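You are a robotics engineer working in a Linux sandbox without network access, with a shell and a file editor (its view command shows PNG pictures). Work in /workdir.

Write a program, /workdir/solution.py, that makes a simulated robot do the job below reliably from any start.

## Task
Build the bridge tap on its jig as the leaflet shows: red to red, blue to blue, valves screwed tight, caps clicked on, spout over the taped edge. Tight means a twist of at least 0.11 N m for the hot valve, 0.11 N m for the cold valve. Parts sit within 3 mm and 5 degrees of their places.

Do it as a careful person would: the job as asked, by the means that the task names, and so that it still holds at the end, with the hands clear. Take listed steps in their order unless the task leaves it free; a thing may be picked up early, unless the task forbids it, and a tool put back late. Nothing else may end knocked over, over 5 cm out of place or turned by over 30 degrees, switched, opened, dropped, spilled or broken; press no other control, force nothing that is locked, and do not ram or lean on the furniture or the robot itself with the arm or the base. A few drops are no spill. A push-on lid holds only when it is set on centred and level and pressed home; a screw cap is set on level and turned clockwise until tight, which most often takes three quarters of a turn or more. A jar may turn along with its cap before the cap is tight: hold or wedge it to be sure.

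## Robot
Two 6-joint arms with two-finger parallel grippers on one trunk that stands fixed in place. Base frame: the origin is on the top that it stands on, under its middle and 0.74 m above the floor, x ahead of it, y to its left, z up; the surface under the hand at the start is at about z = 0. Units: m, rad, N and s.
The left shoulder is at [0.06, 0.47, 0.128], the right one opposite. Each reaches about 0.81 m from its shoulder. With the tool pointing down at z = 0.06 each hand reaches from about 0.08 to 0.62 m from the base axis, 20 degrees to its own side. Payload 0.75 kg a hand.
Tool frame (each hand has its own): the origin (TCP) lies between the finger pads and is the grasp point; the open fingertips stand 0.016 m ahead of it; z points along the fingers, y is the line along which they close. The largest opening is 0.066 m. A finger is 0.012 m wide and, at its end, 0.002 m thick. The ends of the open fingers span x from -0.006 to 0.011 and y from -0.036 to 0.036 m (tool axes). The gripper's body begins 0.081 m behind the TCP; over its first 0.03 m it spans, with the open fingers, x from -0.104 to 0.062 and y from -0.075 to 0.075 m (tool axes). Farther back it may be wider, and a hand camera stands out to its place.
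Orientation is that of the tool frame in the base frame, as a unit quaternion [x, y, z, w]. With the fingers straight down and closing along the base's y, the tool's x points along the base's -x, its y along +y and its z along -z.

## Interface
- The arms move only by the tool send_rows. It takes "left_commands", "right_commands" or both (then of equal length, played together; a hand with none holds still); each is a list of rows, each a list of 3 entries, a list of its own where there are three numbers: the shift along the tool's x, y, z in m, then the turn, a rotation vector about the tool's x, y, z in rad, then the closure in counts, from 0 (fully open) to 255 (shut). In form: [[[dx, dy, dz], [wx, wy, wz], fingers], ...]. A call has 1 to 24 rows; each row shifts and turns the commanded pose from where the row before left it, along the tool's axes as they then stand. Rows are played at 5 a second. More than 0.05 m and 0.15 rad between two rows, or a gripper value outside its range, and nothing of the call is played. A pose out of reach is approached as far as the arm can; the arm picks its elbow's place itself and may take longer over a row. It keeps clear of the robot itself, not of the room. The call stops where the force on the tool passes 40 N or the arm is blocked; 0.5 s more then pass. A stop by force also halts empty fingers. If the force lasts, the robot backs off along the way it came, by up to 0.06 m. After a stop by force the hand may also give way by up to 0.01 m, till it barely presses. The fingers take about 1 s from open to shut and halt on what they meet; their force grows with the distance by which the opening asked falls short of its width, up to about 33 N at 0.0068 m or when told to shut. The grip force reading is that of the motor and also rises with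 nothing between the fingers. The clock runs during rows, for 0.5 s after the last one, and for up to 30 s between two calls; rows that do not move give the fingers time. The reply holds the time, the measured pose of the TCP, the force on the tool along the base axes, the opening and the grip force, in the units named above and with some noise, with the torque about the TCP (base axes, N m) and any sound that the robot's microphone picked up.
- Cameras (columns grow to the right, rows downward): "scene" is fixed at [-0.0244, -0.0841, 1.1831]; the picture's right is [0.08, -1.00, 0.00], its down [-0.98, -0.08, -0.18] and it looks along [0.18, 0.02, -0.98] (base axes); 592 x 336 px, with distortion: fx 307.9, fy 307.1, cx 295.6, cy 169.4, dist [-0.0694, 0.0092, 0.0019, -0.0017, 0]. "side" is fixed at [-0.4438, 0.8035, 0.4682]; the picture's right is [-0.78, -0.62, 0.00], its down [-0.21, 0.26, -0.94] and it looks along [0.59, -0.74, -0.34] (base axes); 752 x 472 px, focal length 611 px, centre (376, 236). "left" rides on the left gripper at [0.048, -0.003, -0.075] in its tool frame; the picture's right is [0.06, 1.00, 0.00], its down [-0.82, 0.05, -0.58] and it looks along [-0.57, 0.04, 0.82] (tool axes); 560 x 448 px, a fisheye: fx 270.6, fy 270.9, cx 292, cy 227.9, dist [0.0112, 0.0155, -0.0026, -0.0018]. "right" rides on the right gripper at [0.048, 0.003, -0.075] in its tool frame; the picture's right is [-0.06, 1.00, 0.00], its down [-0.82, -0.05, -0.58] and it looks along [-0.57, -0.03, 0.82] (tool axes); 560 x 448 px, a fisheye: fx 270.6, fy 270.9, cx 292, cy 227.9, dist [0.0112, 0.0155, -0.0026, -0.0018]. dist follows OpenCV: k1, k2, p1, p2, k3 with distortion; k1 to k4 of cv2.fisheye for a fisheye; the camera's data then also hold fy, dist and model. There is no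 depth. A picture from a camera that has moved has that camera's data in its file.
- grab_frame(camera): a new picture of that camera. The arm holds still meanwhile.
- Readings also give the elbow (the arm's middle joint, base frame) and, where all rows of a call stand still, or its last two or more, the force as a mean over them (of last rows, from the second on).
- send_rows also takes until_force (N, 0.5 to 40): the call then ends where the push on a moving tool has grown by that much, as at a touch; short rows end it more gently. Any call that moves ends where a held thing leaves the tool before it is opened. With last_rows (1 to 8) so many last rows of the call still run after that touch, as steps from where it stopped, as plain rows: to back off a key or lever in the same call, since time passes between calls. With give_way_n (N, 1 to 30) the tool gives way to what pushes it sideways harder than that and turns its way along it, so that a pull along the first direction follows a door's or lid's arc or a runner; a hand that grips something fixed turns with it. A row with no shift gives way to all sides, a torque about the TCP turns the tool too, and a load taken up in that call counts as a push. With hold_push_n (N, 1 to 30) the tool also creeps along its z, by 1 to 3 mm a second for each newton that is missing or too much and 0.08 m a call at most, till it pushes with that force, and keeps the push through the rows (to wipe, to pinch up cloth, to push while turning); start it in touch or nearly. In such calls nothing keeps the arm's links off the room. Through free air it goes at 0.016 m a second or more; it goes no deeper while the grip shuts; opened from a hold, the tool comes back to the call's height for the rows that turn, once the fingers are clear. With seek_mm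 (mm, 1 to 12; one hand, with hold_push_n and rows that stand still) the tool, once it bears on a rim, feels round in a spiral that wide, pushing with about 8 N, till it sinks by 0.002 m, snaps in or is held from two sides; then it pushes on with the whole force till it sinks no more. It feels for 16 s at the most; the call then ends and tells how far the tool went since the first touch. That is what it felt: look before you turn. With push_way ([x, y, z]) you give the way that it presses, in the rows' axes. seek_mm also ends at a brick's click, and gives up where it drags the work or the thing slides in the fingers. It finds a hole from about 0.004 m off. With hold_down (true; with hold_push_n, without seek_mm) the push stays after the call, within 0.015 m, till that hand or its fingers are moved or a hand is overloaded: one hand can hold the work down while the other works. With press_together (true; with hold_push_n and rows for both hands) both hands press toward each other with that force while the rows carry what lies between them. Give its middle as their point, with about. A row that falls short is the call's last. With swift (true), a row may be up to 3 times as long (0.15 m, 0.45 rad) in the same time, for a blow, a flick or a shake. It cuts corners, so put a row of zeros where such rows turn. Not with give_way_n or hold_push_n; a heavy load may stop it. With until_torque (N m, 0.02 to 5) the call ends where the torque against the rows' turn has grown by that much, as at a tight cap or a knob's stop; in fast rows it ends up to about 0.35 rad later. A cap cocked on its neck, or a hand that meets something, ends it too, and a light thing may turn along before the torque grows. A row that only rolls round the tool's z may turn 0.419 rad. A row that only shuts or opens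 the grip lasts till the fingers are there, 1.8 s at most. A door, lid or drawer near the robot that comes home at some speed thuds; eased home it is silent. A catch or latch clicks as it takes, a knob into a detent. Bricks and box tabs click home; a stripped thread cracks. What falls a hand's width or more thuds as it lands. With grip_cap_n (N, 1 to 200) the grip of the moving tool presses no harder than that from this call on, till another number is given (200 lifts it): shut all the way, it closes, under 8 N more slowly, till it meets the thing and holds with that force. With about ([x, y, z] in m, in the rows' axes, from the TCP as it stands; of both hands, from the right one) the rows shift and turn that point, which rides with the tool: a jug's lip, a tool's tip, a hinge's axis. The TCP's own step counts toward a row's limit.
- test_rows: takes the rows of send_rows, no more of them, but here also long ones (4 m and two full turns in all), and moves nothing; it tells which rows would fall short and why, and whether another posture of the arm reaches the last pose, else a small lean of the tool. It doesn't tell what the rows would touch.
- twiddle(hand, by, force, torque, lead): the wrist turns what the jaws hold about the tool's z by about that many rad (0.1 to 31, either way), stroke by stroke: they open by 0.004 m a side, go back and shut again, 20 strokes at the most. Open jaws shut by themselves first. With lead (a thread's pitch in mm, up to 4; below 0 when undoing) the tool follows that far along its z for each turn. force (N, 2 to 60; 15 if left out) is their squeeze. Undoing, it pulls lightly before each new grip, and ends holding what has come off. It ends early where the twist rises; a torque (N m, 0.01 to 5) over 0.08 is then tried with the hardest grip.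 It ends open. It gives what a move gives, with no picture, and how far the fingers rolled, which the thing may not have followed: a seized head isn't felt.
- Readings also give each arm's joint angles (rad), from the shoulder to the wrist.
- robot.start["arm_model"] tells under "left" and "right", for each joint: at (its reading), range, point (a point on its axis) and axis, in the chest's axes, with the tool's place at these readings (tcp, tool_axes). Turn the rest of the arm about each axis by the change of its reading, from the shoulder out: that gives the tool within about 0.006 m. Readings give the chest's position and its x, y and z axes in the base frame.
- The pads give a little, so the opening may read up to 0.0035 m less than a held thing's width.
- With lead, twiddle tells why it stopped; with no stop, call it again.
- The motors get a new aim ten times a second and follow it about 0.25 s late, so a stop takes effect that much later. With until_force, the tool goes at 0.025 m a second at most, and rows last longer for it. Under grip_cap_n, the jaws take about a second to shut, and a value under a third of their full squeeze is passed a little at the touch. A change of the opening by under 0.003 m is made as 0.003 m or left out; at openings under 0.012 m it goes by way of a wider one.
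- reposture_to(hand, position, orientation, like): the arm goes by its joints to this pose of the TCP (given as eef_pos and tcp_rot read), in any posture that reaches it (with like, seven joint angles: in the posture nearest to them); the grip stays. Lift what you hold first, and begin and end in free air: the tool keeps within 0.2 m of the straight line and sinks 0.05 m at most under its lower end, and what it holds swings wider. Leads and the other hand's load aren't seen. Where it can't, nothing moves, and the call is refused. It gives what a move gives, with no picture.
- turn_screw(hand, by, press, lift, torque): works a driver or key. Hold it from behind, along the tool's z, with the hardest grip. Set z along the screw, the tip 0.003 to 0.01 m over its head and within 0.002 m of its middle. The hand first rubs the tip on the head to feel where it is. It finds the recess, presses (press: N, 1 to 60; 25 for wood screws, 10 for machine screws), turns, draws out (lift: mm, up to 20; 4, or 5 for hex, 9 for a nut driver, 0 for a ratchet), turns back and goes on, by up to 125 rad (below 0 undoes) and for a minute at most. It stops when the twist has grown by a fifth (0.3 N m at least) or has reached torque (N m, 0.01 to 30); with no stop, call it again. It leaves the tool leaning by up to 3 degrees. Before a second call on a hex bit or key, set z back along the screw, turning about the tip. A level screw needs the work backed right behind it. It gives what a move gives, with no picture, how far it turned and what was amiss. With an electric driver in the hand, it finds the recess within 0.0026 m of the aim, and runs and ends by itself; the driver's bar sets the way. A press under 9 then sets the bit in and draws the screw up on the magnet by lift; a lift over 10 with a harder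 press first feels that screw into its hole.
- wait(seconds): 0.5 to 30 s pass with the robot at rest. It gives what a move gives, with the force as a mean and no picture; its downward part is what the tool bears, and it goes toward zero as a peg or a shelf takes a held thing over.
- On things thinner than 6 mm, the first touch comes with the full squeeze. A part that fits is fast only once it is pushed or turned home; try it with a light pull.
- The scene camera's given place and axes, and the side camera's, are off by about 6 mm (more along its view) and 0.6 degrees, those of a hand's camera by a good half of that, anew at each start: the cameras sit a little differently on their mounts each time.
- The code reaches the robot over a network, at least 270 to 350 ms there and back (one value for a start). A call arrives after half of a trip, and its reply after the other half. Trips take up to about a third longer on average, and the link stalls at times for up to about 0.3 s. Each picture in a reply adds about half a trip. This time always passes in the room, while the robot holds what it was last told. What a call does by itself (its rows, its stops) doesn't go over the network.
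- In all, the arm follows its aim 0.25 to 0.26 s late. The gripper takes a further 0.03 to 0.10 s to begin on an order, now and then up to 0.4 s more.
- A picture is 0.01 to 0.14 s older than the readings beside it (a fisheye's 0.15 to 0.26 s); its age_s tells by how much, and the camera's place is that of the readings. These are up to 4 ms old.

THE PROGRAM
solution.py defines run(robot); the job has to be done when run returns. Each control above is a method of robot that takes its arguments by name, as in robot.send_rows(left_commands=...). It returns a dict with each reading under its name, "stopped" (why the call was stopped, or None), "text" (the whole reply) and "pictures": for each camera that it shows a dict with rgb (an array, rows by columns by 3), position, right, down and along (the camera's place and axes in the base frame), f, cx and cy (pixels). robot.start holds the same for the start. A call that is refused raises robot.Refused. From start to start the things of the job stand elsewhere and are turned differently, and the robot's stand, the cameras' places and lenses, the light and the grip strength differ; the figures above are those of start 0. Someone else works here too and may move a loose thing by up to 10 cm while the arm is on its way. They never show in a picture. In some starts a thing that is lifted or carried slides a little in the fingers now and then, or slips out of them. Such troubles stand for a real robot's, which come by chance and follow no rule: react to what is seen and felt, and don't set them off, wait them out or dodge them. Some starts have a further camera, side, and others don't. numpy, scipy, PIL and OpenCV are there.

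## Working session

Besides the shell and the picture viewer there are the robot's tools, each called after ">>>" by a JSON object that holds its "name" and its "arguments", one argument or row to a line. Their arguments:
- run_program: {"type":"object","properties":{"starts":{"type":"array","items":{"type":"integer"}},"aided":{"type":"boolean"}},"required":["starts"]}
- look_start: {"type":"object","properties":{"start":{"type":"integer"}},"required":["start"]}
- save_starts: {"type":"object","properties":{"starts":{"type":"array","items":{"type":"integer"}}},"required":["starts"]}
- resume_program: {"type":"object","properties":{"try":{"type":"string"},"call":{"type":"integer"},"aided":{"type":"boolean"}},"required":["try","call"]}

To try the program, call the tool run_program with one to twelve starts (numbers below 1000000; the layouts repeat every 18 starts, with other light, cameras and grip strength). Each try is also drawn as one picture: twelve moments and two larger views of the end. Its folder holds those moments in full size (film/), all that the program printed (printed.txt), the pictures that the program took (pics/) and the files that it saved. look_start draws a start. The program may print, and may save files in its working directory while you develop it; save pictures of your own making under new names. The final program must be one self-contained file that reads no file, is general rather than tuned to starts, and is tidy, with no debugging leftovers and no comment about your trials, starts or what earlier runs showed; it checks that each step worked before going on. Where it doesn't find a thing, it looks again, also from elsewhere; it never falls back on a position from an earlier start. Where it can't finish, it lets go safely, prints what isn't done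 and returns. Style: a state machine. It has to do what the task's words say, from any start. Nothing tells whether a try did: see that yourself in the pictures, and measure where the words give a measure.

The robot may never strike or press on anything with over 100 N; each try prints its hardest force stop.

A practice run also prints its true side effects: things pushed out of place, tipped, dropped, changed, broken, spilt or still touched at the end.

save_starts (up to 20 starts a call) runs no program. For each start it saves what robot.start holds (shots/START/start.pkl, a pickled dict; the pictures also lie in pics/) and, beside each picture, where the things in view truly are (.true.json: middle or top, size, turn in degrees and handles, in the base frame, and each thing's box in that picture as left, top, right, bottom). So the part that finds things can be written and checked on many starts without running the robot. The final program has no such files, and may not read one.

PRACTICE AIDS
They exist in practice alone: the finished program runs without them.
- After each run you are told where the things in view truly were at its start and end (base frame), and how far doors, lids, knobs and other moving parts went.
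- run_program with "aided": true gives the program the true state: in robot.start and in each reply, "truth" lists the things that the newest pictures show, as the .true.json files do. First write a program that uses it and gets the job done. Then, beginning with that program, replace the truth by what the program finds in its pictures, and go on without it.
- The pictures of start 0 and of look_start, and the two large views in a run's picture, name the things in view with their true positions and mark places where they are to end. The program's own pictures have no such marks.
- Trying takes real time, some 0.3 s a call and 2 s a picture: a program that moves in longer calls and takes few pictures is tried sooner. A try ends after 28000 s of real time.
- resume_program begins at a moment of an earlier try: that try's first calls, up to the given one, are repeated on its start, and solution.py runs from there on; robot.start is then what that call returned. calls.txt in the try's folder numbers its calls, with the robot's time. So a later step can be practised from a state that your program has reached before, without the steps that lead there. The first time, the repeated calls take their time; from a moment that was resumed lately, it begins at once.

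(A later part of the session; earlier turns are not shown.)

```bash
cd /workdir && cat src/f_hand.py src/g_calibration.py src/h_sight.py src/i_grasp.py
```

```text
# ---------------------------------------------------------------- one hand: calibration, moving, looking

JOINT_PLAY = np.array([4.5, 18.0, 11.0, 4.5, 7.5, 4.5]) * 1e-3
ERROR_SPREAD = np.array([8, 8, 8, 60, 35, 40, 3, 3, 5, 5, 5, 5, 1.5, 1.5, 2, 4, 4, 1]) * 1e-3
JOINT_SWEEP = np.array([0.5, 0.5, 0.4, 0.2, 0.22, 0.15])
RAISE = np.array([0, 1.0, 0, 0, 0, 0])
TRAVEL_GAP = 0.022
STILL = [[0.0, 0.0, 0.0], [0.0, 0.0, 0.0]]


class Trouble(Exception):
    """A step did not go as planned."""


class Hand:
    """An arm with its gripper and camera. Poses given to it and taken from it are true ones, in the base frame.

    The errors are six joint offsets, a twist of the camera on its mount and a twist of the arm's foot.
    The lead is how far each motor's aim lies ahead of its joint, within the play that friction leaves."""

    def __init__(self, robot, side, room):
        self.robot, self.side, self.room, self.reply = robot, side, room, robot.start
        self.linkage = Linkage(robot.start["arm_model"][side], np.array(robot.start["chest position"]))
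        self.joints = self.linkage.solve(self.read_pose())
        self.given_mount = inverse(self.read_pose()) @ View(robot.start["pictures"][side]).told
        self.errors = np.zeros(18)
        self.lead = np.zeros(6)
        self.closure = 0
        self.load = []

    def read(self, name):
        return np.array(self.reply[f"{self.side}_{name}"], float)

    def read_pose(self):
        return frame(self.read("eef_pos"), Rotation.from_quat(self.read("tcp_rot")).as_matrix())

    def foot(self, errors):
        return frame(self.linkage.shoulder) @ nudge(errors[12:]) @ frame(-self.linkage.shoulder)

    def pose_at(self, joints, errors=None):
        errors = self.errors if errors is None else errors
        return self.foot(errors) @ self.linkage.forward(joints + errors[:6])

    def camera_at(self, joints, errors):
        return self.pose_at(joints, errors) @ self.given_mount @ nudge(errors[6:12])

    def joints_for(self, pose):
        return self.linkage.solve(inverse(self.foot(self.errors)) @ pose) - self.errors[:6]

    @property
    def pose(self):
        return self.pose_at(self.joints)

    @property
    def mount(self):
        return self.given_mount @ nudge(self.errors[6:12])

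    @property
    def opening(self):
        return float(self.read("grip_width"))

    def gaps(self, joints, opening, load=(), without=()):
        """How far the arm, the hand and its load stay from the room and from the upper arm, for rows of joint angles."""
        elbow, wrist, place, axes = self.linkage.links(joints + self.errors[:6])
        local = np.vstack([hand_balls(opening), *load])
        hand = local[:, :3] @ axes.transpose(0, 2, 1) + place[:, None]
        forearm = np.stack([elbow + share * (wrist - elbow) for share in np.linspace(0, 1, 7)], 1)
        upper = np.stack([elbow + share * (self.linkage.shoulder - elbow) for share in (0.2, 0.4, 0.6, 0.8)], 1)
        own = np.linalg.norm(hand[:, :, None] - upper[:, None], axis=3).min(2) - local[:, 3] - 0.055
        centres = apply(self.foot(self.errors), np.concatenate([hand, forearm, upper[:, :2]], 1))
        radii = np.broadcast_to(np.r_[local[:, 3], np.full(9, 0.036)], centres.shape[:2])
        return np.minimum(self.room.gaps(np.dstack([centres, radii]), without), own.min(1))

    def note(self, joints, aim):
        self.joints = joints
        self.lead = np.clip(aim - joints, -JOINT_PLAY, JOINT_PLAY)

    def call(self, control, aim=None, **arguments):
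        """Uses one of the robot's controls and takes in the readings; gives the reason of a stop, or None."""
        aim = self.joints + self.lead if aim is None else aim
        self.reply = getattr(self.robot, control)(**arguments)
        joints = self.linkage.solve(self.read_pose())
        self.note(joints, joints if self.reply["stopped"] else aim)
        return self.reply["stopped"]

    def send(self, rows, aim=None, **options):
        return self.call("send_rows", aim, **{f"{self.side}_commands": [[*row, self.closure] for row in rows]}, **options)

    def follow(self, path, rest=1, **options):
        """Plays joint angles, one set a row, each motor aiming ahead by its play; then eases the aim off."""
        aims, lead, last = [self.joints + self.lead], self.lead, self.joints
        for joints in path:
            share = np.minimum(np.abs(joints - last) / (0.12 * JOINT_PLAY), 1) ** 2
            lead, last = lead + share * (np.sign(joints - last) * JOINT_PLAY - lead), joints
            aims.append(joints + lead)
        aims += [aims[-1]] * rest + [last + 0.6 * lead] * (rest > 0)
        steps = [aims[0]]
        for aim in aims[1:]:
            step = twist_of(inverse(self.linkage.forward(steps[-1])) @ self.linkage.forward(aim))
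            count = int(max(length(step[:3]) / 0.044, length(step[3:]) / 0.14)) + 1
            steps += list(np.linspace(steps[-1], aim, count + 1)[1:])
        poses = [self.linkage.forward(aim) for aim in steps]
        rows = [twist_of(inverse(a) @ b).reshape(2, 3).tolist() for a, b in zip(poses, poses[1:])]
        for chunk in np.array_split(np.arange(len(rows)), (len(rows) + 23) // 24):
            stop = self.send([rows[i] for i in chunk], steps[chunk[-1] + 1], **options)
            if stop:
                return stop
        return None

    def line(self, start, goal, step):
        """Joint angles along a straight line of the tool."""
        way = twist_of(inverse(start) @ goal)
        count = int(max(length(way[:3]) / step, length(way[3:]) / min(5 * step, 0.12))) + 1
        return np.array([self.joints_for(start @ nudge(way * (i + 1) / count)) for i in range(count)])

    def glide(self, goal, step=0.02, **options):
        path = self.line(self.pose, goal, step)
        if joint_margin(path[-1]) < -0.06 or np.abs(np.diff(np.vstack([self.joints, path]), axis=0)).max() > 0.8:
            raise Trouble(f"the {self.side} arm cannot go straight to its goal")
        return self.follow(path, **options)

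    def leg(self, start, end, step):
        """Joint angles from start to end, so many that no part of the hand moves much more than the step."""
        travel = length((end - start) * JOINT_SWEEP)
        return np.linspace(start, end, int(travel / step) + 2)

    def route(self, goal):
        """Corners of a way to these joint angles that keeps clear of the room, or None."""
        ends = np.array([self.joints, goal])
        end_gaps = self.gaps(ends, self.opening, self.load)

        def free(a, b):
            joints = self.leg(a, b, 0.012)
            away = np.linalg.norm((joints[:, None] - ends) * JOINT_SWEEP, axis=2)
            needed = np.minimum((end_gaps - 1.5 * MM + 0.08 * away).min(1), TRAVEL_GAP)
            return joint_margin(joints[1:-1]).min(initial=0) >= min(joint_margin(ends).min(), 0) and bool(
                (self.gaps(joints, self.opening, self.load) >= needed).all())

        def ways_out(end):
            pose = self.pose_at(end)
            lifted = [self.joints_for(shift(z=rise) @ pose) for rise in (0.04, 0.09)]
            lifted += [self.joints_for(pose @ shift(z=-back)) for back in (0.04, 0.09)]
            firsts = [[]] + [[joints] for joints in lifted if joint_margin(joints) > 0 and free(end, joints)]
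            raised = [first + [(first or [end])[0] - angle * RAISE] for first in firsts for angle in (0.15, 0.35, 0.6)]
            return firsts + [way for way in raised if joint_margin(way[-1]) > 0 and free(([end] + way)[-2], way[-1])]

        if free(*ends):
            return list(ends)
        outs, ins = ways_out(ends[0]), ways_out(ends[1])
        ways = [([ends[0], *out], [*into[::-1], ends[1]]) for out in outs for into in ins]
        ways.sort(key=lambda way: np.linalg.norm(np.diff(way[0] + way[1], axis=0) * JOINT_SWEEP, axis=1).sum())
        for out, into in ways:
            if free(out[-1], into[0]):
                return out + into
        chance = np.random.default_rng(len(ways))
        for _ in range(300):
            out, into = ways[chance.integers(len(ways))]
            via = (out[-1] + into[0]) / 2 - 0.3 * RAISE + chance.normal(size=6) * [0.4, 0.4, 0.4, 0.5, 0.4, 1.0]
            if joint_margin(via) > 0 and free(out[-1], via) and free(via, into[0]):
                return out + [via] + into
        return None

    def travel(self, goal, rest=1):
        """Goes to a pose on a free way, starting and ending gently."""
        joints = self.joints_for(goal)
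        corners = self.route(joints) if joint_margin(joints) > -0.03 else None
        if corners is None:
            raise Trouble(f"the {self.side} arm finds no free way")
        path = []
        for start, end in zip(corners, corners[1:]):
            shares = np.linspace(0, 1, len(self.leg(start, end, 0.036)) + 1)[1:]
            path += list(start + (shares - 0.09 * np.sin(2 * np.pi * shares))[:, None] * (end - start))
        stop = self.follow(path, rest)
        if stop or length(self.pose[:3, 3] - goal[:3, 3]) > 0.03:
            raise Trouble(f"the {self.side} arm did not arrive ({stop or 'it fell short'})")

    def settle(self, goal, sideways=0.5 * MM, upright=1.5 * MM, point=(0, 0, 0), tries=4):
        """Corrects what friction has left, till a point of the tool is that close to where the goal has it."""
        for _ in range(tries):
            miss = apply(goal, point) - apply(self.pose, point)
            askew = length(twist_of(inverse(goal) @ self.pose)[3:])
            if length(miss[:2]) < sideways and abs(miss[2]) < upright and askew < 0.8 * DEG:
                return True
            self.glide(goal, 0.01)
        return False

    def set_opening(self, width, **options):
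        self.closure = int(np.clip(round(255 * (1 - width / FULL_OPENING)), 0, 255))
        return self.send([STILL], **options)

    def look(self):
        """A new picture of the hand's camera, with the fingers' roots blanked out."""
        view = View(self.robot.grab_frame(camera=self.side)["pictures"][self.side])
        self.note(self.linkage.solve(view.told @ inverse(self.given_mount)), self.joints + self.lead)
        view.joints, view.opening, view.pose = self.joints, self.opening, self.pose @ self.mount
        view.screens = [(finger_shape(self.opening + FINGER_SHADE), inverse(self.mount))]
        blank = np.zeros(view.usable.shape, np.uint8)
        for sign in (1, -1):
            corners = np.array([(x, sign * (y + self.opening / MM / 2), z) for x, z in FINGER_ROOT for y in (2, 17, 32, 50)])
            pixels = view.project(apply(inverse(self.mount), corners * MM))
            cv2.fillConvexPoly(blank, cv2.convexHull(np.rint(pixels).astype(np.int32)), 1)
        view.usable &= blank == 0
        return view


FINGER_SHADE = -0.4 * MM
FINGER_ROOT = [(21, -37), (28, -42), (31, -52), (25, -70), (-25, -48), (-25, -70)]


# ---------------------------------------------------------------- calibration on the jig

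def root_of(information):
    values, vectors = np.linalg.eigh(information)
    return (vectors * np.sqrt(np.maximum(values, 0))).T


def loosened(information, slack):
    """An information matrix with some covariance added."""
    return np.linalg.inv(np.linalg.inv(information + np.linalg.inv(spread(100, 30))) + slack)


class Calibration:
    """Finds the jig's place and each arm's errors from the pictures in which the jig and the fingers were fitted."""

    def __init__(self, hands, jig):
        self.hands, self.first_guess, self.jig = hands, jig, jig
        self.sightings = {hand: [] for hand in hands}
        self.mounts = {hand: [] for hand in hands}
        self.values = np.zeros(3 + 18 * len(hands))
        self.spreads = np.concatenate([[0.015, 0.015, 0.05]] + [ERROR_SPREAD] * len(hands))

    def add_fingers(self, hand, view):
        shape, guess = finger_shape(view.opening), inverse(hand.mount)
        moves = [shift(x * MM, y * MM, z * MM) for x in (-4, 0, 4) for y in (-4, 0, 4) for z in range(-12, 13, 4)]
        start = max((hit for move in moves for hit in slide_shape(view, shape, move @ guess, 6)), key=lambda hit: hit[0])[1]
        doubt = carry(hand.mount) @ spread(5, 0.3) @ carry(hand.mount).T
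        fit = fit_shape(view, shape, guess, doubt, start, (6, 4, 3, 2, 1.5))
        if fit.score > 0.7:
            self.mounts[hand].append((inverse(fit.pose), root_of(loosened(fit.information, spread(0.5, 0.3)))))

    def add_jig(self, hand, view, shape):
        guess = inverse(view.pose) @ self.jig
        rolls, depths, radius = ((-9, -6, -3, 0, 3, 6, 9), (-24, -12, 0, 12, 24), 60) if len(self.sightings[hand]) < 2 \
            else ((-2, 0, 2), (-10, 0, 10), 30)
        hits = [hit for roll in rolls for depth in depths
                for hit in slide_shape(view, shape, about_z(roll * DEG) @ shift(z=depth * MM) @ guess, radius, 1, view.screens)]
        fits = [fit_shape(view, shape, start, spread(30, 5), None, (9, 7, 5, 4, 3, 2, 1.5), view.screens)
                for _, start in sorted(hits, key=lambda hit: -hit[0])[:3]]
        fit = max(fits, key=lambda fit: fit.score, default=Fit(guess))
        if fit.score > 0.68 and fit.count > 90:
            self.sightings[hand].append((view.joints, fit.pose, root_of(loosened(fit.information, spread(0.3, 0.08)))))
            self.solve()
        return fit

    def residuals(self, hand, place, errors):
        jig = shift(place[0], place[1]) @ self.first_guess @ about_z(place[2])
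        rows = [root @ twist_of(inverse(hand.camera_at(joints, errors) @ seen) @ jig)
                for joints, seen, root in self.sightings[hand]]
        rows += [root @ twist_of(mount @ inverse(hand.given_mount @ nudge(errors[6:12]))) for mount, root in self.mounts[hand]]
        return np.array(rows).reshape(-1, 6)

    def solve(self):
        for _ in range(3):
            matrix, vector = np.diag(self.spreads ** -2), -self.values / self.spreads ** 2
            for k, hand in enumerate(self.hands):
                index = np.r_[0:3, 3 + 18 * k:21 + 18 * k]
                values = self.values[index]
                rows = self.residuals(hand, values[:3], values[3:])
                slopes = np.stack([(self.residuals(hand, v[:3], v[3:]) - rows).ravel() / 1e-6
                                   for v in values + 1e-6 * np.eye(21)], 1)
                misfit = np.square(rows).sum(1)
                weights = np.repeat(1 / (1 + misfit / (20 + 3 * np.median(misfit))), 6) if len(rows) else np.zeros(0)
                matrix[np.ix_(index, index)] += (slopes.T * weights) @ slopes
                vector[index] -= (slopes.T * weights) @ rows.ravel()
            self.values = self.values + np.linalg.solve(matrix, vector)
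        self.jig = shift(*self.values[:2]) @ self.first_guess @ about_z(self.values[2])
        for k, hand in enumerate(self.hands):
            hand.errors = self.values[3 + 18 * k:21 + 18 * k].copy()


# ---------------------------------------------------------------- measuring a part whose place is roughly known

def doubt_about(pivot, pose, shifts, turns):
    """A covariance in a shape's own frame, from standard deviations along and about the axes of a pivot."""
    matrix = carry(inverse(pose) @ pivot)
    return matrix @ spread(np.array(shifts), np.array(turns)) @ matrix.T


def search_shape(view, shape, guess, doubt, radius, starts=None, screens=()):
    """The best fit of a shape near a guess in the camera's frame, sliding it up to so many pixels first."""
    screens = [*view.screens, *screens]
    hits = [hit for start in starts or [guess] for hit in slide_shape(view, shape, start, radius, 2, screens)]
    fits = [fit_shape(view, shape, guess, doubt, start, (5, 3.5, 2.5, 1.5, 1.2), screens)
            for _, start in sorted(hits, key=lambda hit: -hit[0])[:3]]
    return max(fits, key=lambda fit: fit.score - 0.004 * fit.surprise ** 2, default=Fit(guess))


def sight_resting(view, part, stray=8):
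    """Fits a part that rests on the table or on its board; gives its pose in the base frame and the fit."""
    kind, back = part.kind, inverse(view.pose)
    pivot = frame(apply(part.pose, UP * kind.grip))
    lean, rise = {VALVE: (3, 1.5), SPOUT: (1.5, 1.5)}.get(kind, (0.3, 0.7))
    doubt = doubt_about(pivot, part.pose, (stray, stray, rise), (lean, lean, 8))
    yaws = (-16, -8, 0, 8, 16) if kind in (VALVE, HANDLE) else (-3, 0, 3) if kind.symmetry else (0,)
    starts = [back @ pivot @ about_z(yaw * DEG) @ inverse(pivot) @ part.pose for yaw in yaws]
    radius = 2.5 * stray * MM * view.focal[0] / length(apply(back, pivot[:3, 3]))
    fit = search_shape(view, kind.shape, back @ part.pose, doubt, radius, starts)
    return view.pose @ fit.pose, fit


def sight_held(view, hand, part, held):
    """Fits the part between the fingers; gives its pose in the tool's frame and the fit."""
    back = inverse(hand.mount)
    doubt = doubt_about(frame(PINCH), held, (2.5, 0.6, 2.5), (1.5, 5, 3))
    starts = [back @ frame(PINCH) @ about_y(angle * DEG) @ frame(-PINCH) @ held for angle in (-10, -5, 0, 5, 10)]
    fit = search_shape(view, part.kind.shape, back @ held, doubt, 18, starts)
    return hand.mount @ fit.pose, fit


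def sight_assembly(view, shape, pose, site, screens=()):
    """Fits the jig with what is on it; gives its pose in the base frame as seen from here, and the fit."""
    doubt = doubt_about(site, pose, (1.2, 1.2, 0.8), (0.15, 0.15, 0.15))
    fit = search_shape(view, shape, inverse(view.pose) @ pose, doubt, 6, screens=screens)
    return view.pose @ fit.pose, fit


# ---------------------------------------------------------------- choosing a hand, a grasp and a way

PINCH = np.array([0.0032, 0.0, 0.012])
PLAY_ROOM = 0.015
STAND_OFF = 0.045
RELAY_PRICE = 3.0


def grips_of(kind):
    """Tool poses in a part's frame, by tilt, by the side that the camera is on, and by azimuth."""
    low = kind.grip < 0.012
    return np.array([[[tool_pose(UP * (kind.grip + low * 0.004 * np.sin(tilt * DEG)), azimuth, tilt * DEG, roll) @ frame(-PINCH)
                       for azimuth in kind.azimuths] for roll in (0, np.pi)] for tilt in kind.tilts])


def open_width(kind):
    return min(kind.width + PLAY_ROOM, FULL_OPENING)


def grasp_prices(hand, part, pose, rise, hosts=()):
    """A price for each grip on a part at a pose, from which it is to be lifted by the rise; infinite where it won't do."""
    kind, room = part.kind, hand.room
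    grips = GRIPS[kind]
    tools = pose @ grips.reshape(-1, 4, 4)
    joints = hand.joints_for(np.array([tools, shift(z=rise) @ tools, tools @ shift(z=-STAND_OFF)]))
    margin = joint_margin(joints).min(0)
    good = np.nonzero((margin > 0.01) & (tools[:, 2, 2] < -0.2) & (np.ptp(joints, axis=0).max(1) < 0.8))[0]
    kept = room.things.get(part)
    room.put(part, kind.pieces, pose)
    good = good[hand.gaps(joints[0, good], open_width(kind)) > 0]
    good = good[hand.gaps(joints[2, good], open_width(kind)) > 0]
    gaps = np.minimum(hand.gaps(joints[0, good], open_width(kind), without=(part, "table", *hosts)),
                      hand.gaps(joints[1, good], open_width(kind), without=(part, "table", *hosts)))
    room.drop(part)
    if kept:
        room.things[part] = kept
    prices = np.full(len(tools), np.inf)
    prices[good] = (2.5 * np.exp(-margin[good] / 0.12) + 3 * np.exp(-gaps / 0.006) + 0.1 * np.abs(joints[0, good, 5])
                    + 0.2 * np.abs(joints[0, good, 3]) + 12 * np.square(tools[good, 2, 1]) + np.where(gaps > 0, 0, np.inf))
    return prices.reshape(grips.shape[:3])


class Move:
    """One hand takes a part with one grip and sets it at a goal; the part's symmetry makes that the other grip there."""

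    def __init__(self, hand, kind, taking, setting, goal):
        if kind.symmetry == 2 * np.pi:
            taking = setting = np.maximum(taking, setting)
        totals = taking.min(2) + setting.min(2) + np.array(list(kind.tilts.values()))[:, None] + [0, 0.3]
        index = np.unravel_index(totals.argmin(), totals.shape)
        self.hand, self.goal, self.price = hand, goal, totals[index]
        self.grip, self.goal_grip = GRIPS[kind][index][taking[index].argmin()], GRIPS[kind][index][setting[index].argmin()]
        self.final = True


def resting_poses(kind):
    """Ways to set a part down on the table."""
    if kind is VALVE:
        return [about_z(yaw * DEG) @ shift(-kind.grip, 0, 0.0095) @ about_y(90 * DEG) for yaw in range(0, 360, 45)]
    return [about_z(yaw * DEG) for yaw in {BODY: range(0, 360, 45), HANDLE: (0, 45), SPOUT: ()}.get(kind, (0,))]


def free_spots(room, part):
    """Poses on the table with room all round, those between the arms first."""
    grid = [(x, y) for x in np.arange(0.1, 0.52, 0.035) for y in np.arange(-0.35, 0.36, 0.035)]
    poses = np.array([shift(x, y) @ rest for x, y in grid for rest in resting_poses(part.kind)]).reshape(-1, 4, 4)
    balls = part.kind.balls
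    points = balls[:, :3] @ poses[:, :3, :3].transpose(0, 2, 1) + poses[:, None, :3, 3]
    gaps = room.gaps(np.dstack([points, np.zeros(points.shape[:2])]), (part, "table"))
    far = np.hypot(poses[:, 0, 3] - 0.06, np.abs(poses[:, 1, 3]) + 0.47)
    return [poses[i] for i in np.argsort(far - 2 * gaps) if gaps[i] > 0.022]


def plan_move(hands, part, seat, entry, hosts):
    """The next move for a part: onto its seat, or else to a spot from which a hand can bring it there."""
    kind = part.kind
    taking = {hand: grasp_prices(hand, part, part.pose, 0.04) for hand in hands}
    seating = {hand: grasp_prices(hand, part, seat, entry + 0.03, hosts) for hand in hands}
    best = min((Move(hand, kind, taking[hand], seating[hand], seat) for hand in hands), key=lambda move: move.price)
    least = min(Move(hand, kind, np.zeros_like(seating[hand]), seating[hand], seat).price for hand in hands)
    least += RELAY_PRICE + min(prices.min() for prices in taking.values())
    for count, spot in enumerate(free_spots(hands[0].room, part)[:400] if best.price > least + 1 else ()):
        there = {hand: grasp_prices(hand, part, spot, 0.04) for hand in hands}
        first = min((Move(hand, kind, taking[hand], there[hand], spot) for hand in hands), key=lambda move: move.price)
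        first.price += RELAY_PRICE + min(Move(hand, kind, there[hand], seating[hand], seat).price for hand in hands)
        first.final = False
        best = first if first.price < best.price else best
        if best.price < least + 1.5 + 0.03 * count:
            break
    if not np.isfinite(best.price):
        raise Trouble(f"no hand can bring the {kind.name} to its place")
    return best


GRIPS = {kind: grips_of(kind) for kind in (FLANGE, BODY, VALVE, SHROUD, HANDLE, CAP, RING, SPOUT)}
```

```bash
cd /workdir && cat src/k_job.py dev/devlog.py dev/aided.py dev/truthy.py dev/mk.sh dev/util.py dev/lib.py
```

```text
# ---------------------------------------------------------------- the job, as a state machine

JIG_VIEWS = [(-0.03, 0.12, 0.26, -60, 10, 0), (0.02, 0.17, 0.25, -60, 10, -65), (-0.08, 0.06, 0.25, -60, 15, -100),
             (-0.05, 0.0, 0.2, -20, 35, 0), (0.03, 0.03, 0.2, -70, 40, -10), (0.0, 0.07, 0.2, -100, 30, 20),
             (0.02, 0.12, 0.25, -70, 0, 50), (-0.1, 0.15, 0.25, -50, -5, 0)]
HOVER = 0.025
VALVE_PITCH = 1.5
TIGHT = 0.25


class Job:
    """Each state is a method that does one thing, checks it and gives the next state."""

    def __init__(self, robot):
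        self.robot, self.room = robot, Room()
        self.room.put("table", TABLE_PIECES)
        self.room.put("fixtures", FIXED_PIECES)
        self.hands = [Hand(robot, side, self.room) for side in ("left", "right")]
        for hand in self.hands:
            self.room.put(hand, FOOT_PIECES, frame(hand.linkage.shoulder))
        self.steps, self.parts = leaflet_steps(), []
        self.jig = self.step = self.move = self.held = self.hand = None

    def run(self):
        state = self.prepare
        while state:
            state = state()

    # ---- helpers

    @property
    def part(self):
        return self.step.part

    def place(self, part, pose):
        part.pose = pose
        self.room.put(part, part.kind.pieces, pose)

    def park(self, hand):
        goal = tool_pose((0.28, np.sign(hand.linkage.shoulder[1]) * 0.52, 0.3), 0)
        if length(hand.pose[:3, 3] - goal[:3, 3]) > 0.03:
            hand.travel(goal, rest=0)

    def use(self, hand):
        for other in self.hands:
            if other is not hand:
                self.park(other)
        self.hand = hand
        return hand

    def seated(self):
        return [step.part for step in self.steps if step.done]

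    def hosts(self):
        seat = self.jig @ self.step.seat
        return ["jig"] + [part for part in self.seated() if part.kind is BODY or length(part.pose[:2, 3] - seat[:2, 3]) < 0.02]

    def assembly(self):
        shape = JIG
        for part in self.seated():
            shape = shape.joined(part.kind.shape, inverse(self.jig) @ part.pose)
        return shape

    # ---- states

    def prepare(self):
        for hand in self.hands:
            self.park(hand)
        view = View(self.robot.grab_frame(camera="scene")["pictures"]["scene"])
        self.find_furniture(view)
        hits = [hit for yaw in np.arange(-12, 13, 3) * DEG
                for hit in slide_shape(view, JIG, inverse(view.pose) @ shift(0.31, 0.02) @ about_z(yaw), 55)]
        start = max(hits, key=lambda hit: hit[0])[1]
        pose = view.pose @ fit_shape(view, JIG, start, spread([30, 30, 10], [1, 1, 5])).pose
        self.jig = shift(*pose[:2, 3]) @ about_z(heading(pose))
        self.room.put("jig", JIG_PIECES, self.jig)
        return self.calibrate

    def calibrate(self):
        calibration = Calibration(self.hands, self.jig)
        for hand in self.hands:
            self.use(hand)
            side = np.sign(hand.linkage.shoulder[1])
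            for x, y, z, yaw, tilt, roll in JIG_VIEWS:
                try:
                    hand.travel(tool_pose(apply(calibration.jig, (x, side * y, z)), side * yaw * DEG, tilt * DEG, side * roll * DEG))
                except Trouble:
                    continue
                view = hand.look()
                if len(calibration.mounts[hand]) < 2:
                    calibration.add_fingers(hand, view)
                calibration.add_jig(hand, view, JIG)
        self.jig = calibration.jig
        self.room.put("jig", JIG_PIECES, self.jig)
        return self.survey

    def choose(self):
        self.step = step = next((step for step in self.steps if not step.done), None)
        if step is None:
            return self.finish
        fitting = [part for part in self.parts if (part.kind, part.colour) == (step.kind, step.colour) and part not in self.seated()]
        step.part = max(fitting, key=lambda part: part.pose[1, 3])
        return self.plan

    def plan(self):
        self.move = plan_move(self.hands, self.part, self.jig @ self.step.seat, self.step.entry, self.hosts())
        return self.approach

    def approach(self):
        hand, part = self.use(self.move.hand), self.part
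        hand.set_opening(open_width(part.kind))
        hand.travel(part.pose @ self.move.grip @ shift(z=-STAND_OFF))
        pose, fit = sight_resting(hand.look(), part)
        if fit.score < 0.5:
            raise Trouble(f"the {part.kind.name} is not where it was")
        self.place(part, pose)
        return self.grasp

    def grasp(self):
        hand, part = self.hand, self.part
        goal = part.pose @ self.move.grip
        hand.glide(goal @ shift(z=-0.016), 0.012)
        hand.settle(goal @ shift(z=-0.016), 1.5 * MM, 3 * MM, PINCH, 2)
        hand.glide(goal, 0.006)
        hand.settle(goal, 1.5 * MM, 1 * MM, PINCH, 3)
        self.held = inverse(hand.pose) @ part.pose
        self.held[1, 3] -= apply(self.held, UP * part.kind.grip)[1]
        hand.set_opening(0)
        if not -5 * MM < hand.opening - part.kind.width < 3 * MM:
            raise Trouble(f"the fingers missed the {part.kind.name}")
        self.room.drop(part)
        hand.load = [np.column_stack([apply(self.held, part.kind.balls[:, :3]), part.kind.balls[:, 3]])]
        hand.glide(shift(z=0.042) @ hand.pose, 0.012, rest=0)
        return self.bring if self.move.final else self.set_down

    def goal_tool(self, goal):
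        """The tool's pose that has the held part at a goal, turned as planned as far as the part's symmetry allows."""
        planned = self.move.goal_grip @ self.held
        spin, period = np.arctan2(planned[1, 0] - planned[0, 1], planned[0, 0] + planned[1, 1]), self.part.kind.symmetry
        return goal @ about_z(np.round(spin / period) * period if period else spin) @ inverse(self.held)

    def set_down(self):
        hand, part = self.hand, self.part
        hand.travel(shift(z=0.03) @ self.goal_tool(self.move.goal))
        self.held, fit = sight_held(hand.look(), hand, part, self.held)
        goal = self.goal_tool(self.move.goal)
        hand.glide(shift(z=0.01) @ goal, 0.01)
        hand.glide(goal, 0.005)
        hand.settle(goal, 4 * MM, 1 * MM, PINCH, 3)
        self.let_go()
        return self.plan

    def let_go(self):
        hand, part = self.hand, self.part
        self.place(part, hand.pose @ self.held)
        hand.load = []
        hand.set_opening(open_width(part.kind))
        hand.glide(hand.pose @ shift(z=-STAND_OFF), 0.012)

    def bring(self):
        hand, step = self.hand, self.step
        hand.travel(shift(z=step.entry + HOVER) @ self.goal_tool(self.jig @ step.seat))
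        return self.align

    def align(self):
        hand, step, part = self.hand, self.step, self.part
        view = hand.look()
        self.held, fit = sight_held(view, hand, part, self.held)
        jig, fit = sight_assembly(view, self.assembly(), self.jig, self.jig @ step.seat, [(part.kind.shape, fit.pose)])
        self.seat = jig @ step.seat
        goal = self.goal_tool(self.seat)
        foot = self.held[:3, 3]
        hand.glide(shift(z=step.entry + 0.006) @ goal, 0.008)
        hand.settle(shift(z=step.entry + 0.004) @ goal, 0.5 * MM, 2.5 * MM, foot, 4)
        return self.insert

    def insert(self):
        hand, step = self.hand, self.step
        hand.send([STILL] * 3, hold_push_n=step.push, seek_mm=4, push_way=(-hand.pose[2, :3]).tolist())
        self.let_go()
        return self.screw if step.kind is VALVE else self.check

    def screw(self):
        part = self.part
        seat = self.jig @ self.step.seat
        height = part.pose[2, 3] + 0.022
        goals = {hand: tool_pose((*seat[:2, 3], height + PINCH[2]), np.arctan2(*(seat[:3, 3] - hand.linkage.shoulder)[1::-1]))
                 for hand in self.hands}
        hand = self.use(max(self.hands, key=lambda hand: joint_margin(hand.joints_for(shift(z=0.04) @ goals[hand]))))
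        hand.set_opening(0.036)
        hand.travel(shift(z=0.045) @ goals[hand])
        view = hand.look()
        jig, fit = sight_assembly(view, self.assembly(), self.jig, seat, [(VALVE.shape, inverse(view.pose) @ part.pose)])
        goal = frame(apply(jig @ inverse(self.jig), seat[:3, 3]) - seat[:3, 3]) @ goals[hand]
        hand.glide(goal, 0.01)
        hand.settle(goal, 0.7 * MM, 1 * MM, tries=4)
        for _ in range(3):
            hand.call("twiddle", hand=hand.side, by=20, force=15, torque=TIGHT, lead=VALVE_PITCH)
            if "tight" in hand.reply["text"] or hand.reply["stopped"]:
                break
        hand.set_opening(0.036)
        hand.glide(shift(z=0.045) @ hand.pose, 0.012)
        return self.check

    def check(self):
        self.hand.look()
        self.place(self.part, self.jig @ self.step.seat)
        self.step.done = True
        return self.choose

    def finish(self):
        for hand in self.hands:
            self.park(hand)


def run(robot):
    Job(robot).run()


import pickle, time, traceback
np.set_printoptions(precision=1, suppress=True, linewidth=200)
LOG = []
U6 = np.array([1e3] * 3 + [1 / DEG] * 3)
class Spy:
    def __init__(self, robot):
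        self._r = robot; self.start = robot.start; self.Refused = robot.Refused; self.truth = robot.start.get('truth'); self.n = 0; self.t = 0; self.tag = ''
    def __getattr__(self, name):
        def f(**kw):
            r = getattr(self._r, name)(**kw); self.n += 1; self.t = r.get('time', self.t)
            if r.get('truth'): self.truth = r['truth']
            if name == 'grab_frame':
                p = dict(r['pictures'][kw['camera']]); p['png'] = cv2.imencode('.png', p.pop('rgb'))[1].tobytes()
                LOG.append(dict(n=self.n, kind='pic', cam=kw['camera'], pic=p, truth=r.get('truth'), tag=self.tag, fits=[]))
            else:
                LOG.append(dict(n=self.n, kind=name, kw=kw, tag=self.tag, r={k: v for k, v in r.items() if k not in ('pictures', 'truth')}))
                h = kw.get('hand') or ('left' if 'left_commands' in kw else 'right')
                extra = [l for l in r['text'].split('\n') if not l.startswith(('time', 'left_', 'right_', 'chest')) and 'joints allow' not in l]
                opts = {k: (np.round(v, 2).tolist() if k != 'hand' else v) for k, v in kw.items() if not k.endswith('commands') and k != 'push_way'}
                if extra or opts or r['stopped']: say(f'  #{self.n} {name} {opts} stop={r["stopped"]} {extra} F={r[h + "_contact_force"]} w={r[h + "_grip_width"]}')
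            return r
        return f
LINES = []
def say(*a): LINES.append(' '.join(map(str, a)))
_look = Hand.look
def _spy_look(self):
    v = _look(self); LOG[-1].update(pose=v.pose.copy(), joints=v.joints, opening=v.opening, mount=self.mount, errors=self.errors.copy()); v.entry = LOG[-1]; return v
Hand.look = _spy_look
_search = search_shape
def search_shape(view, shape, guess, doubt, radius, starts=None, screens=()):
    f = _search(view, shape, guess, doubt, radius, starts, screens)
    name = next((k.name for k in GRIPS if k.shape is shape), 'assembly')
    d = (view.pose @ f.pose)[:3, 3] - (view.pose @ guess)[:3, 3]
    if hasattr(view, 'entry'): view.entry['fits'].append(dict(name=name, pose=f.pose, guess=guess, score=f.score, doubt=doubt))
    say(f'  #{LOG[-1]["n"]} fit {name} {f.score:.2f} n={f.count} sur={f.surprise:.1f} d={d * 1e3} r={turn_vector((view.pose @ f.pose @ inverse(view.pose @ guess))[:3, :3]) / DEG}')
    return f
_settle = Hand.settle
def _spy_settle(self, goal, sideways=0.5 * MM, upright=1.5 * MM, point=(0, 0, 0), tries=4):
    n = len(LOG); r = _settle(self, goal, sideways, upright, point, tries)
    say(f'  settle {len(LOG) - n}x', (apply(self.pose, point) - apply(goal, point)) * 1e3); return r
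Hand.settle = _spy_settle
def spy_states(job, names):
    for name in names:
        def wrap_state(f=getattr(job, name), name=name):
            def g():
                job.robot.tag = name + ':' + (job.step.name if job.step else ''); n = len(LINES); say(f'[{job.robot.n} t={job.robot.t:.0f}] {job.robot.tag}')
                r = f()
                if name == 'plan': m = job.move; say(f'  {m.hand.side} tilt {angle_between(m.grip[:3, 2], -UP) / DEG:.0f}{"f" if m.grip[2, 0] > 0.01 else ""} price {m.price:.1f} final {m.final}')
                if name == 'grasp': say(f'  width {job.hand.opening * 1e3:.1f} F {job.hand.read("contact_force")}')
                if len(LINES) == n + 1: LINES.pop()
                return r
            g.__name__ = name; return g
        setattr(job, name, wrap_state())
def dump(**extra):
    pickle.dump(dict(log=LOG, **extra), open('log.pkl', 'wb')); open('trace.txt', 'w').write('\n'.join(LINES) + '\n')
STATES = 'prepare calibrate survey choose plan approach grasp set_down bring align insert screw press check finish'.split()
class DevJob(Job):
    def find_furniture(self, view):
        true_room(self.room, self.robot.start['truth'] + self.robot.truth); self.parts = true_parts(self.robot.truth)
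        for p in self.parts: self.place(p, p.pose)
    def survey(self):
        for h in self.hands: self.park(h)
        self.robot.grab_frame(camera='scene'); say('jig', self.jig[:3, 3] * 1e3, *[h.errors * 1e3 for h in self.hands])
        return self.choose
    def plan(self):
        c = [p for p in true_parts(self.robot.truth) if (p.kind, p.colour) == (self.part.kind, self.part.colour)]
        return super().plan()
    def let_go(self):
        if self.move.final: say('  foot-seat', twist_of(inverse(self.seat) @ self.hand.pose @ self.held)[:3] * 1e3, 'lean %.1f' % (angle_between((self.hand.pose @ self.held)[:3, 2], UP) / DEG))
        super().let_go()
    def check(self):
        r = super().check(); s = self.part.pose
        c = min(self.robot.truth, key=lambda t: (KINDS.get(t['name']) is not self.part.kind, length(np.array(t['centre'][:2]) - s[:2, 3])))
        say('  TRUTH', c['name'], np.array(c['centre']) * 1e3, c['foot_top_z'], 'yaw', c['yaw'], 'tilt', c['tilt'], 'seat', s[:3, 3] * 1e3)
        return r
def run(robot):
    job = DevJob(Spy(robot)); spy_states(job, [s for s in STATES if hasattr(job, s)])
    try: job.run()
    except Exception as e: say(traceback.format_exc()[-700:]); print('ENDED', job.robot.tag, repr(e))
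    dump(jig=job.jig)
KINDS = {'tap body': BODY, 'base flange': FLANGE, 'valve shroud': SHROUD, 'cross handle': HANDLE, 'bearing ring': RING, 'swan-neck spout': SPOUT, 'hot valve': VALVE, 'cold valve': VALVE, 'red index cap': CAP, 'blue index cap': CAP}
def true_parts(T):
    out = []
    for t in T:
        k = KINDS.get(t['name']); F = shift(*t['centre'][:2]) @ about_z(t['yaw'] * DEG)
        if k is None: continue
        colour = 'red' if t['name'][:3] in ('hot', 'red') else 'blue' if t['name'][:4] in ('cold', 'blue') else None
        if k is BODY: F = F @ about_z(np.pi / 2)
        if k is VALVE: F = F @ shift(-0.031, 0, 0.0095) @ about_y(np.pi / 2)
        if k is SPOUT: F = F @ shift(0, 0.058, 0.0205) @ about_z(-np.pi / 2) @ about_y(3 * DEG)
        out.append(Part(k, F, colour))
    return out
def true_room(room, T):
    for t in T:
        F = shift(*t['centre'][:2]) @ about_z(t['yaw'] * DEG)
        if t['name'] == 'leaflet': room.put('leaflet', LEAFLET_PIECES, F @ about_z(np.pi / 2) @ shift(-0.097))
        if t['name'] == 'parts board': room.put('parts board', PARTS_BOARD_PIECES, F)
#!/bin/bash
cd /workdir; cat src/[a-z]_*.py dev/devlog.py dev/truthy.py dev/$1 > solution.py; python3 -m py_compile solution.py
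import cv2,numpy as np,pickle,glob
def load(run): return pickle.load(open(glob.glob(f'/workdir/runs/{run:03d}_*/log.pkl')[0],'rb'))
def tile(ims,n,name='a'):
    h=max(i.shape[0] for i in ims);w=max(i.shape[1] for i in ims)
    ims=[np.pad(i,((0,h-i.shape[0]),(0,w-i.shape[1]),(0,0))) for i in ims]
    while len(ims)%n: ims.append(np.zeros_like(ims[0]))
    cv2.imwrite(f'/workdir/my/{name}.png',np.vstack([np.hstack(ims[i:i+n]) for i in range(0,len(ims),n)])[:,:,::-1])
def zoom(im,k): return cv2.resize(np.ascontiguousarray(im),None,fx=k,fy=k,interpolation=cv2.INTER_CUBIC)
def project(pic,P,pos=None,R=None):
    if pos is None: pos=np.array(pic['position']);R=np.array([pic['right'],pic['down'],pic['along']]).T
    c=(np.atleast_2d(P)-pos)@R
    m=pic.get('model');fy=pic.get('fy',pic['f'])
    if m=='fisheye':
        r=np.hypot(c[:,0],c[:,1]);t=np.arctan2(r,c[:,2]);k=pic['dist'];t2=t*t
        s=t*(1+t2*(k[0]+t2*(k[1]+t2*(k[2]+t2*k[3]))))/np.maximum(r,1e-9);x,y=c[:,0]*s,c[:,1]*s
    else:
        x,y=c[:,0]/c[:,2],c[:,1]/c[:,2]
        if m=='radial':
            k1,k2,p1,p2,k3=pic['dist'];r2=x*x+y*y;g=1+r2*(k1+r2*(k2+r2*k3))
            x,y=x*g+2*p1*x*y+p2*(r2+2*x*x),y*g+p1*(r2+2*y*y)+2*p2*x*y
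    return np.stack([pic['f']*x+pic['cx'],fy*y+pic['cy']],1)
def loadrun(run,s): return pickle.load(open(f'/workdir/runs/{run:03d}_start{s}/log.pkl','rb'))
def plane_view(pic,O,ex,ey,w,h,res,pos=None,R=None,grid=0.01):
    a,b=np.meshgrid((np.arange(w)-w/2)*res,(np.arange(h)-h/2)*res)
    P=np.array(O)+a.reshape(-1,1)*np.array(ex)+b.reshape(-1,1)*np.array(ey)
    u=project(pic,P,pos,R).reshape(h,w,2).astype(np.float32)
    im=cv2.remap(pic['rgb'],u[...,0],u[...,1],cv2.INTER_CUBIC)
    if grid:
        for k in range(-40,41):
            x=int(round(w/2+k*grid/res));y=int(round(h/2+k*grid/res));c=(0,255,0) if k%5==0 else (0,120,255)
            if 0<=x<w: im[::(2 if k%5==0 else 6),x]=c
            if 0<=y<h: im[y,::(2 if k%5==0 else 6)]=c
    return im
import glob as _g
for _f in sorted(_g.glob('/workdir/src/[a-z]_*.py')):
    exec(compile(open(_f).read(),_f,'exec'),globals())
from util import *
import time
np.set_printoptions(precision=3,suppress=True,linewidth=200)
def overlay(view,items,k=3,box=None,gamma=0.8,pad=14):
    cs=[Contour(view,it[0],it[1],it[2] if len(it)>2 else ()) for it in items]
    if box is None:
        a=np.vstack([c.pixels for c in cs]+[np.zeros((0,2))])
        if not len(a): a=np.array([[280,200.]])
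        box=[*(a.min(0)-pad).clip(0).astype(int),*(a.max(0)+pad).astype(int)]
    x0,y0,x1,y1=box
    im=zoom((255*(view.rgb[y0:y1,x0:x1]/255.)**gamma).astype(np.uint8),k)
    for c in cs:
        for p in c.pixels:
            q=((p-[x0,y0]+0.5)*k-0.5)
            cv2.circle(im,(int(round(q[0])),int(round(q[1]))),1 if k>2 else 0,(0,255,0),-1)
    return im
def dark_mask(v):
    g=cv2.GaussianBlur(v.rgb,(0,0),1.5).astype(float);m=(g.max(2)<85)&(g.max(2)-g.min(2)<22)
    m=cv2.morphologyEx(m.astype(np.uint8),cv2.MORPH_OPEN,np.ones((7,7),np.uint8))
    n,lab=cv2.connectedComponents(m);keep=np.unique(lab[-60:][m[-60:]>0])
    m=np.isin(lab,keep)
    v.usable&=cv2.dilate(m.astype(np.uint8),np.ones((7,7),np.uint8))==0
def refine_dims(build,D,obs,free,iters=4,reach=2.0,prior=2.0,verbose=True):
    """obs: list of dict(view,pose,doubt,guess[,screens]); joint Gauss-Newton with poses eliminated"""
    D=np.array(D,float);D0=D.copy()
    for it in range(iters):
        S=build(D);Sd=[]
        for j in free:
            E=D.copy();E[j]+=0.002;Sd.append(build(E))
        H=np.eye(len(free))/prior**2;g=-(D-D0)[free]/prior**2;sc=[]
        for o in obs:
            v=o['view'];f=fit_shape(v,S,o['guess'],o['doubt'],start=o['pose'],reaches=(reach,1.5),screens=o.get('screens',()));o['pose']=X=f.pose;o['fit']=f;sc.append(f.score)
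            eye=inverse(X)[:3,3];rows=S.edges(eye);c=Contour(v,S,X,o.get('screens',()))
            if len(c.points)<12: continue
            idx=[np.abs(rows[:,:3]-p).sum(1).argmin() for p in c.points]
            off,lev=c.nearest_edges(v,reach);seen=apply(X,c.points)
            slope=np.stack([((v.project(seen+1e-5*a)-c.pixels)*c.normals).sum(1)/1e-5 for a in X[:3,:3].T],1)
            Jp=np.hstack([slope,np.cross(c.points,slope)]);Jd=[]
            for s2 in Sd:
                r2=s2.edges(eye)
                Jd.append(((r2[idx,:3]-c.points)*slope).sum(1)/0.002 if len(r2)==len(rows) else np.zeros(len(idx)))
            Jd=np.array(Jd).T
            w=c.weights*lev/(1+(off/(0.5*reach))**2)**2
            P=np.linalg.inv(o['doubt']);st=twist_of(inverse(o['guess'])@X)
            A=(Jp.T*w)@Jp+P;B=(Jp.T*w)@Jd;gp=(Jp.T*w)@off-P@st
            H+=(Jd.T*w)@Jd-B.T@np.linalg.solve(A,B);g+=(Jd.T*w)@off-B.T@np.linalg.solve(A,gp)
        D[free]+=1.4*np.linalg.solve(H,g)
        if verbose and (it in(0,iters-2,iters-1)): print(np.round(D,2).tolist(),'score %.3f'%np.mean(sc))
    if verbose: print(' sd',np.round(np.sqrt(np.diag(np.linalg.inv(H))),2).tolist())
    return D
def V(e):
    p=dict(e['pic']);p['rgb']=cv2.imdecode(np.frombuffer(p['png'],np.uint8),1);v=View(p);v.pose=e.get('pose',v.told);v.entry=e
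    v.screens=[(finger_shape(e['opening']-0.0004),inverse(e['mount']))] if 'mount' in e else []
    return v
import os,json
if os.path.exists('/workdir/my/a.png'): os.remove('/workdir/my/a.png')
def shot_truth(n):
    T={}
    for f in _g.glob(f'/workdir/shots/{n%18}/pics/*.true.json'):
        j=json.load(open(f))
        for t in (j if isinstance(j,list) else j['things']): T[(t['name'],tuple(t['centre']))]=t
    return list(T.values())
```

View /workdir/start0/pics/000_side.png

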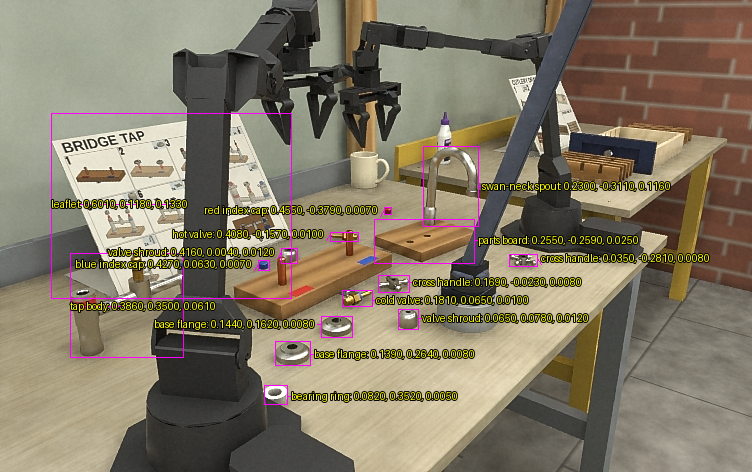

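```bash
cd /workdir && dev/mk.sh aided.py
```

```text
(no output)
```

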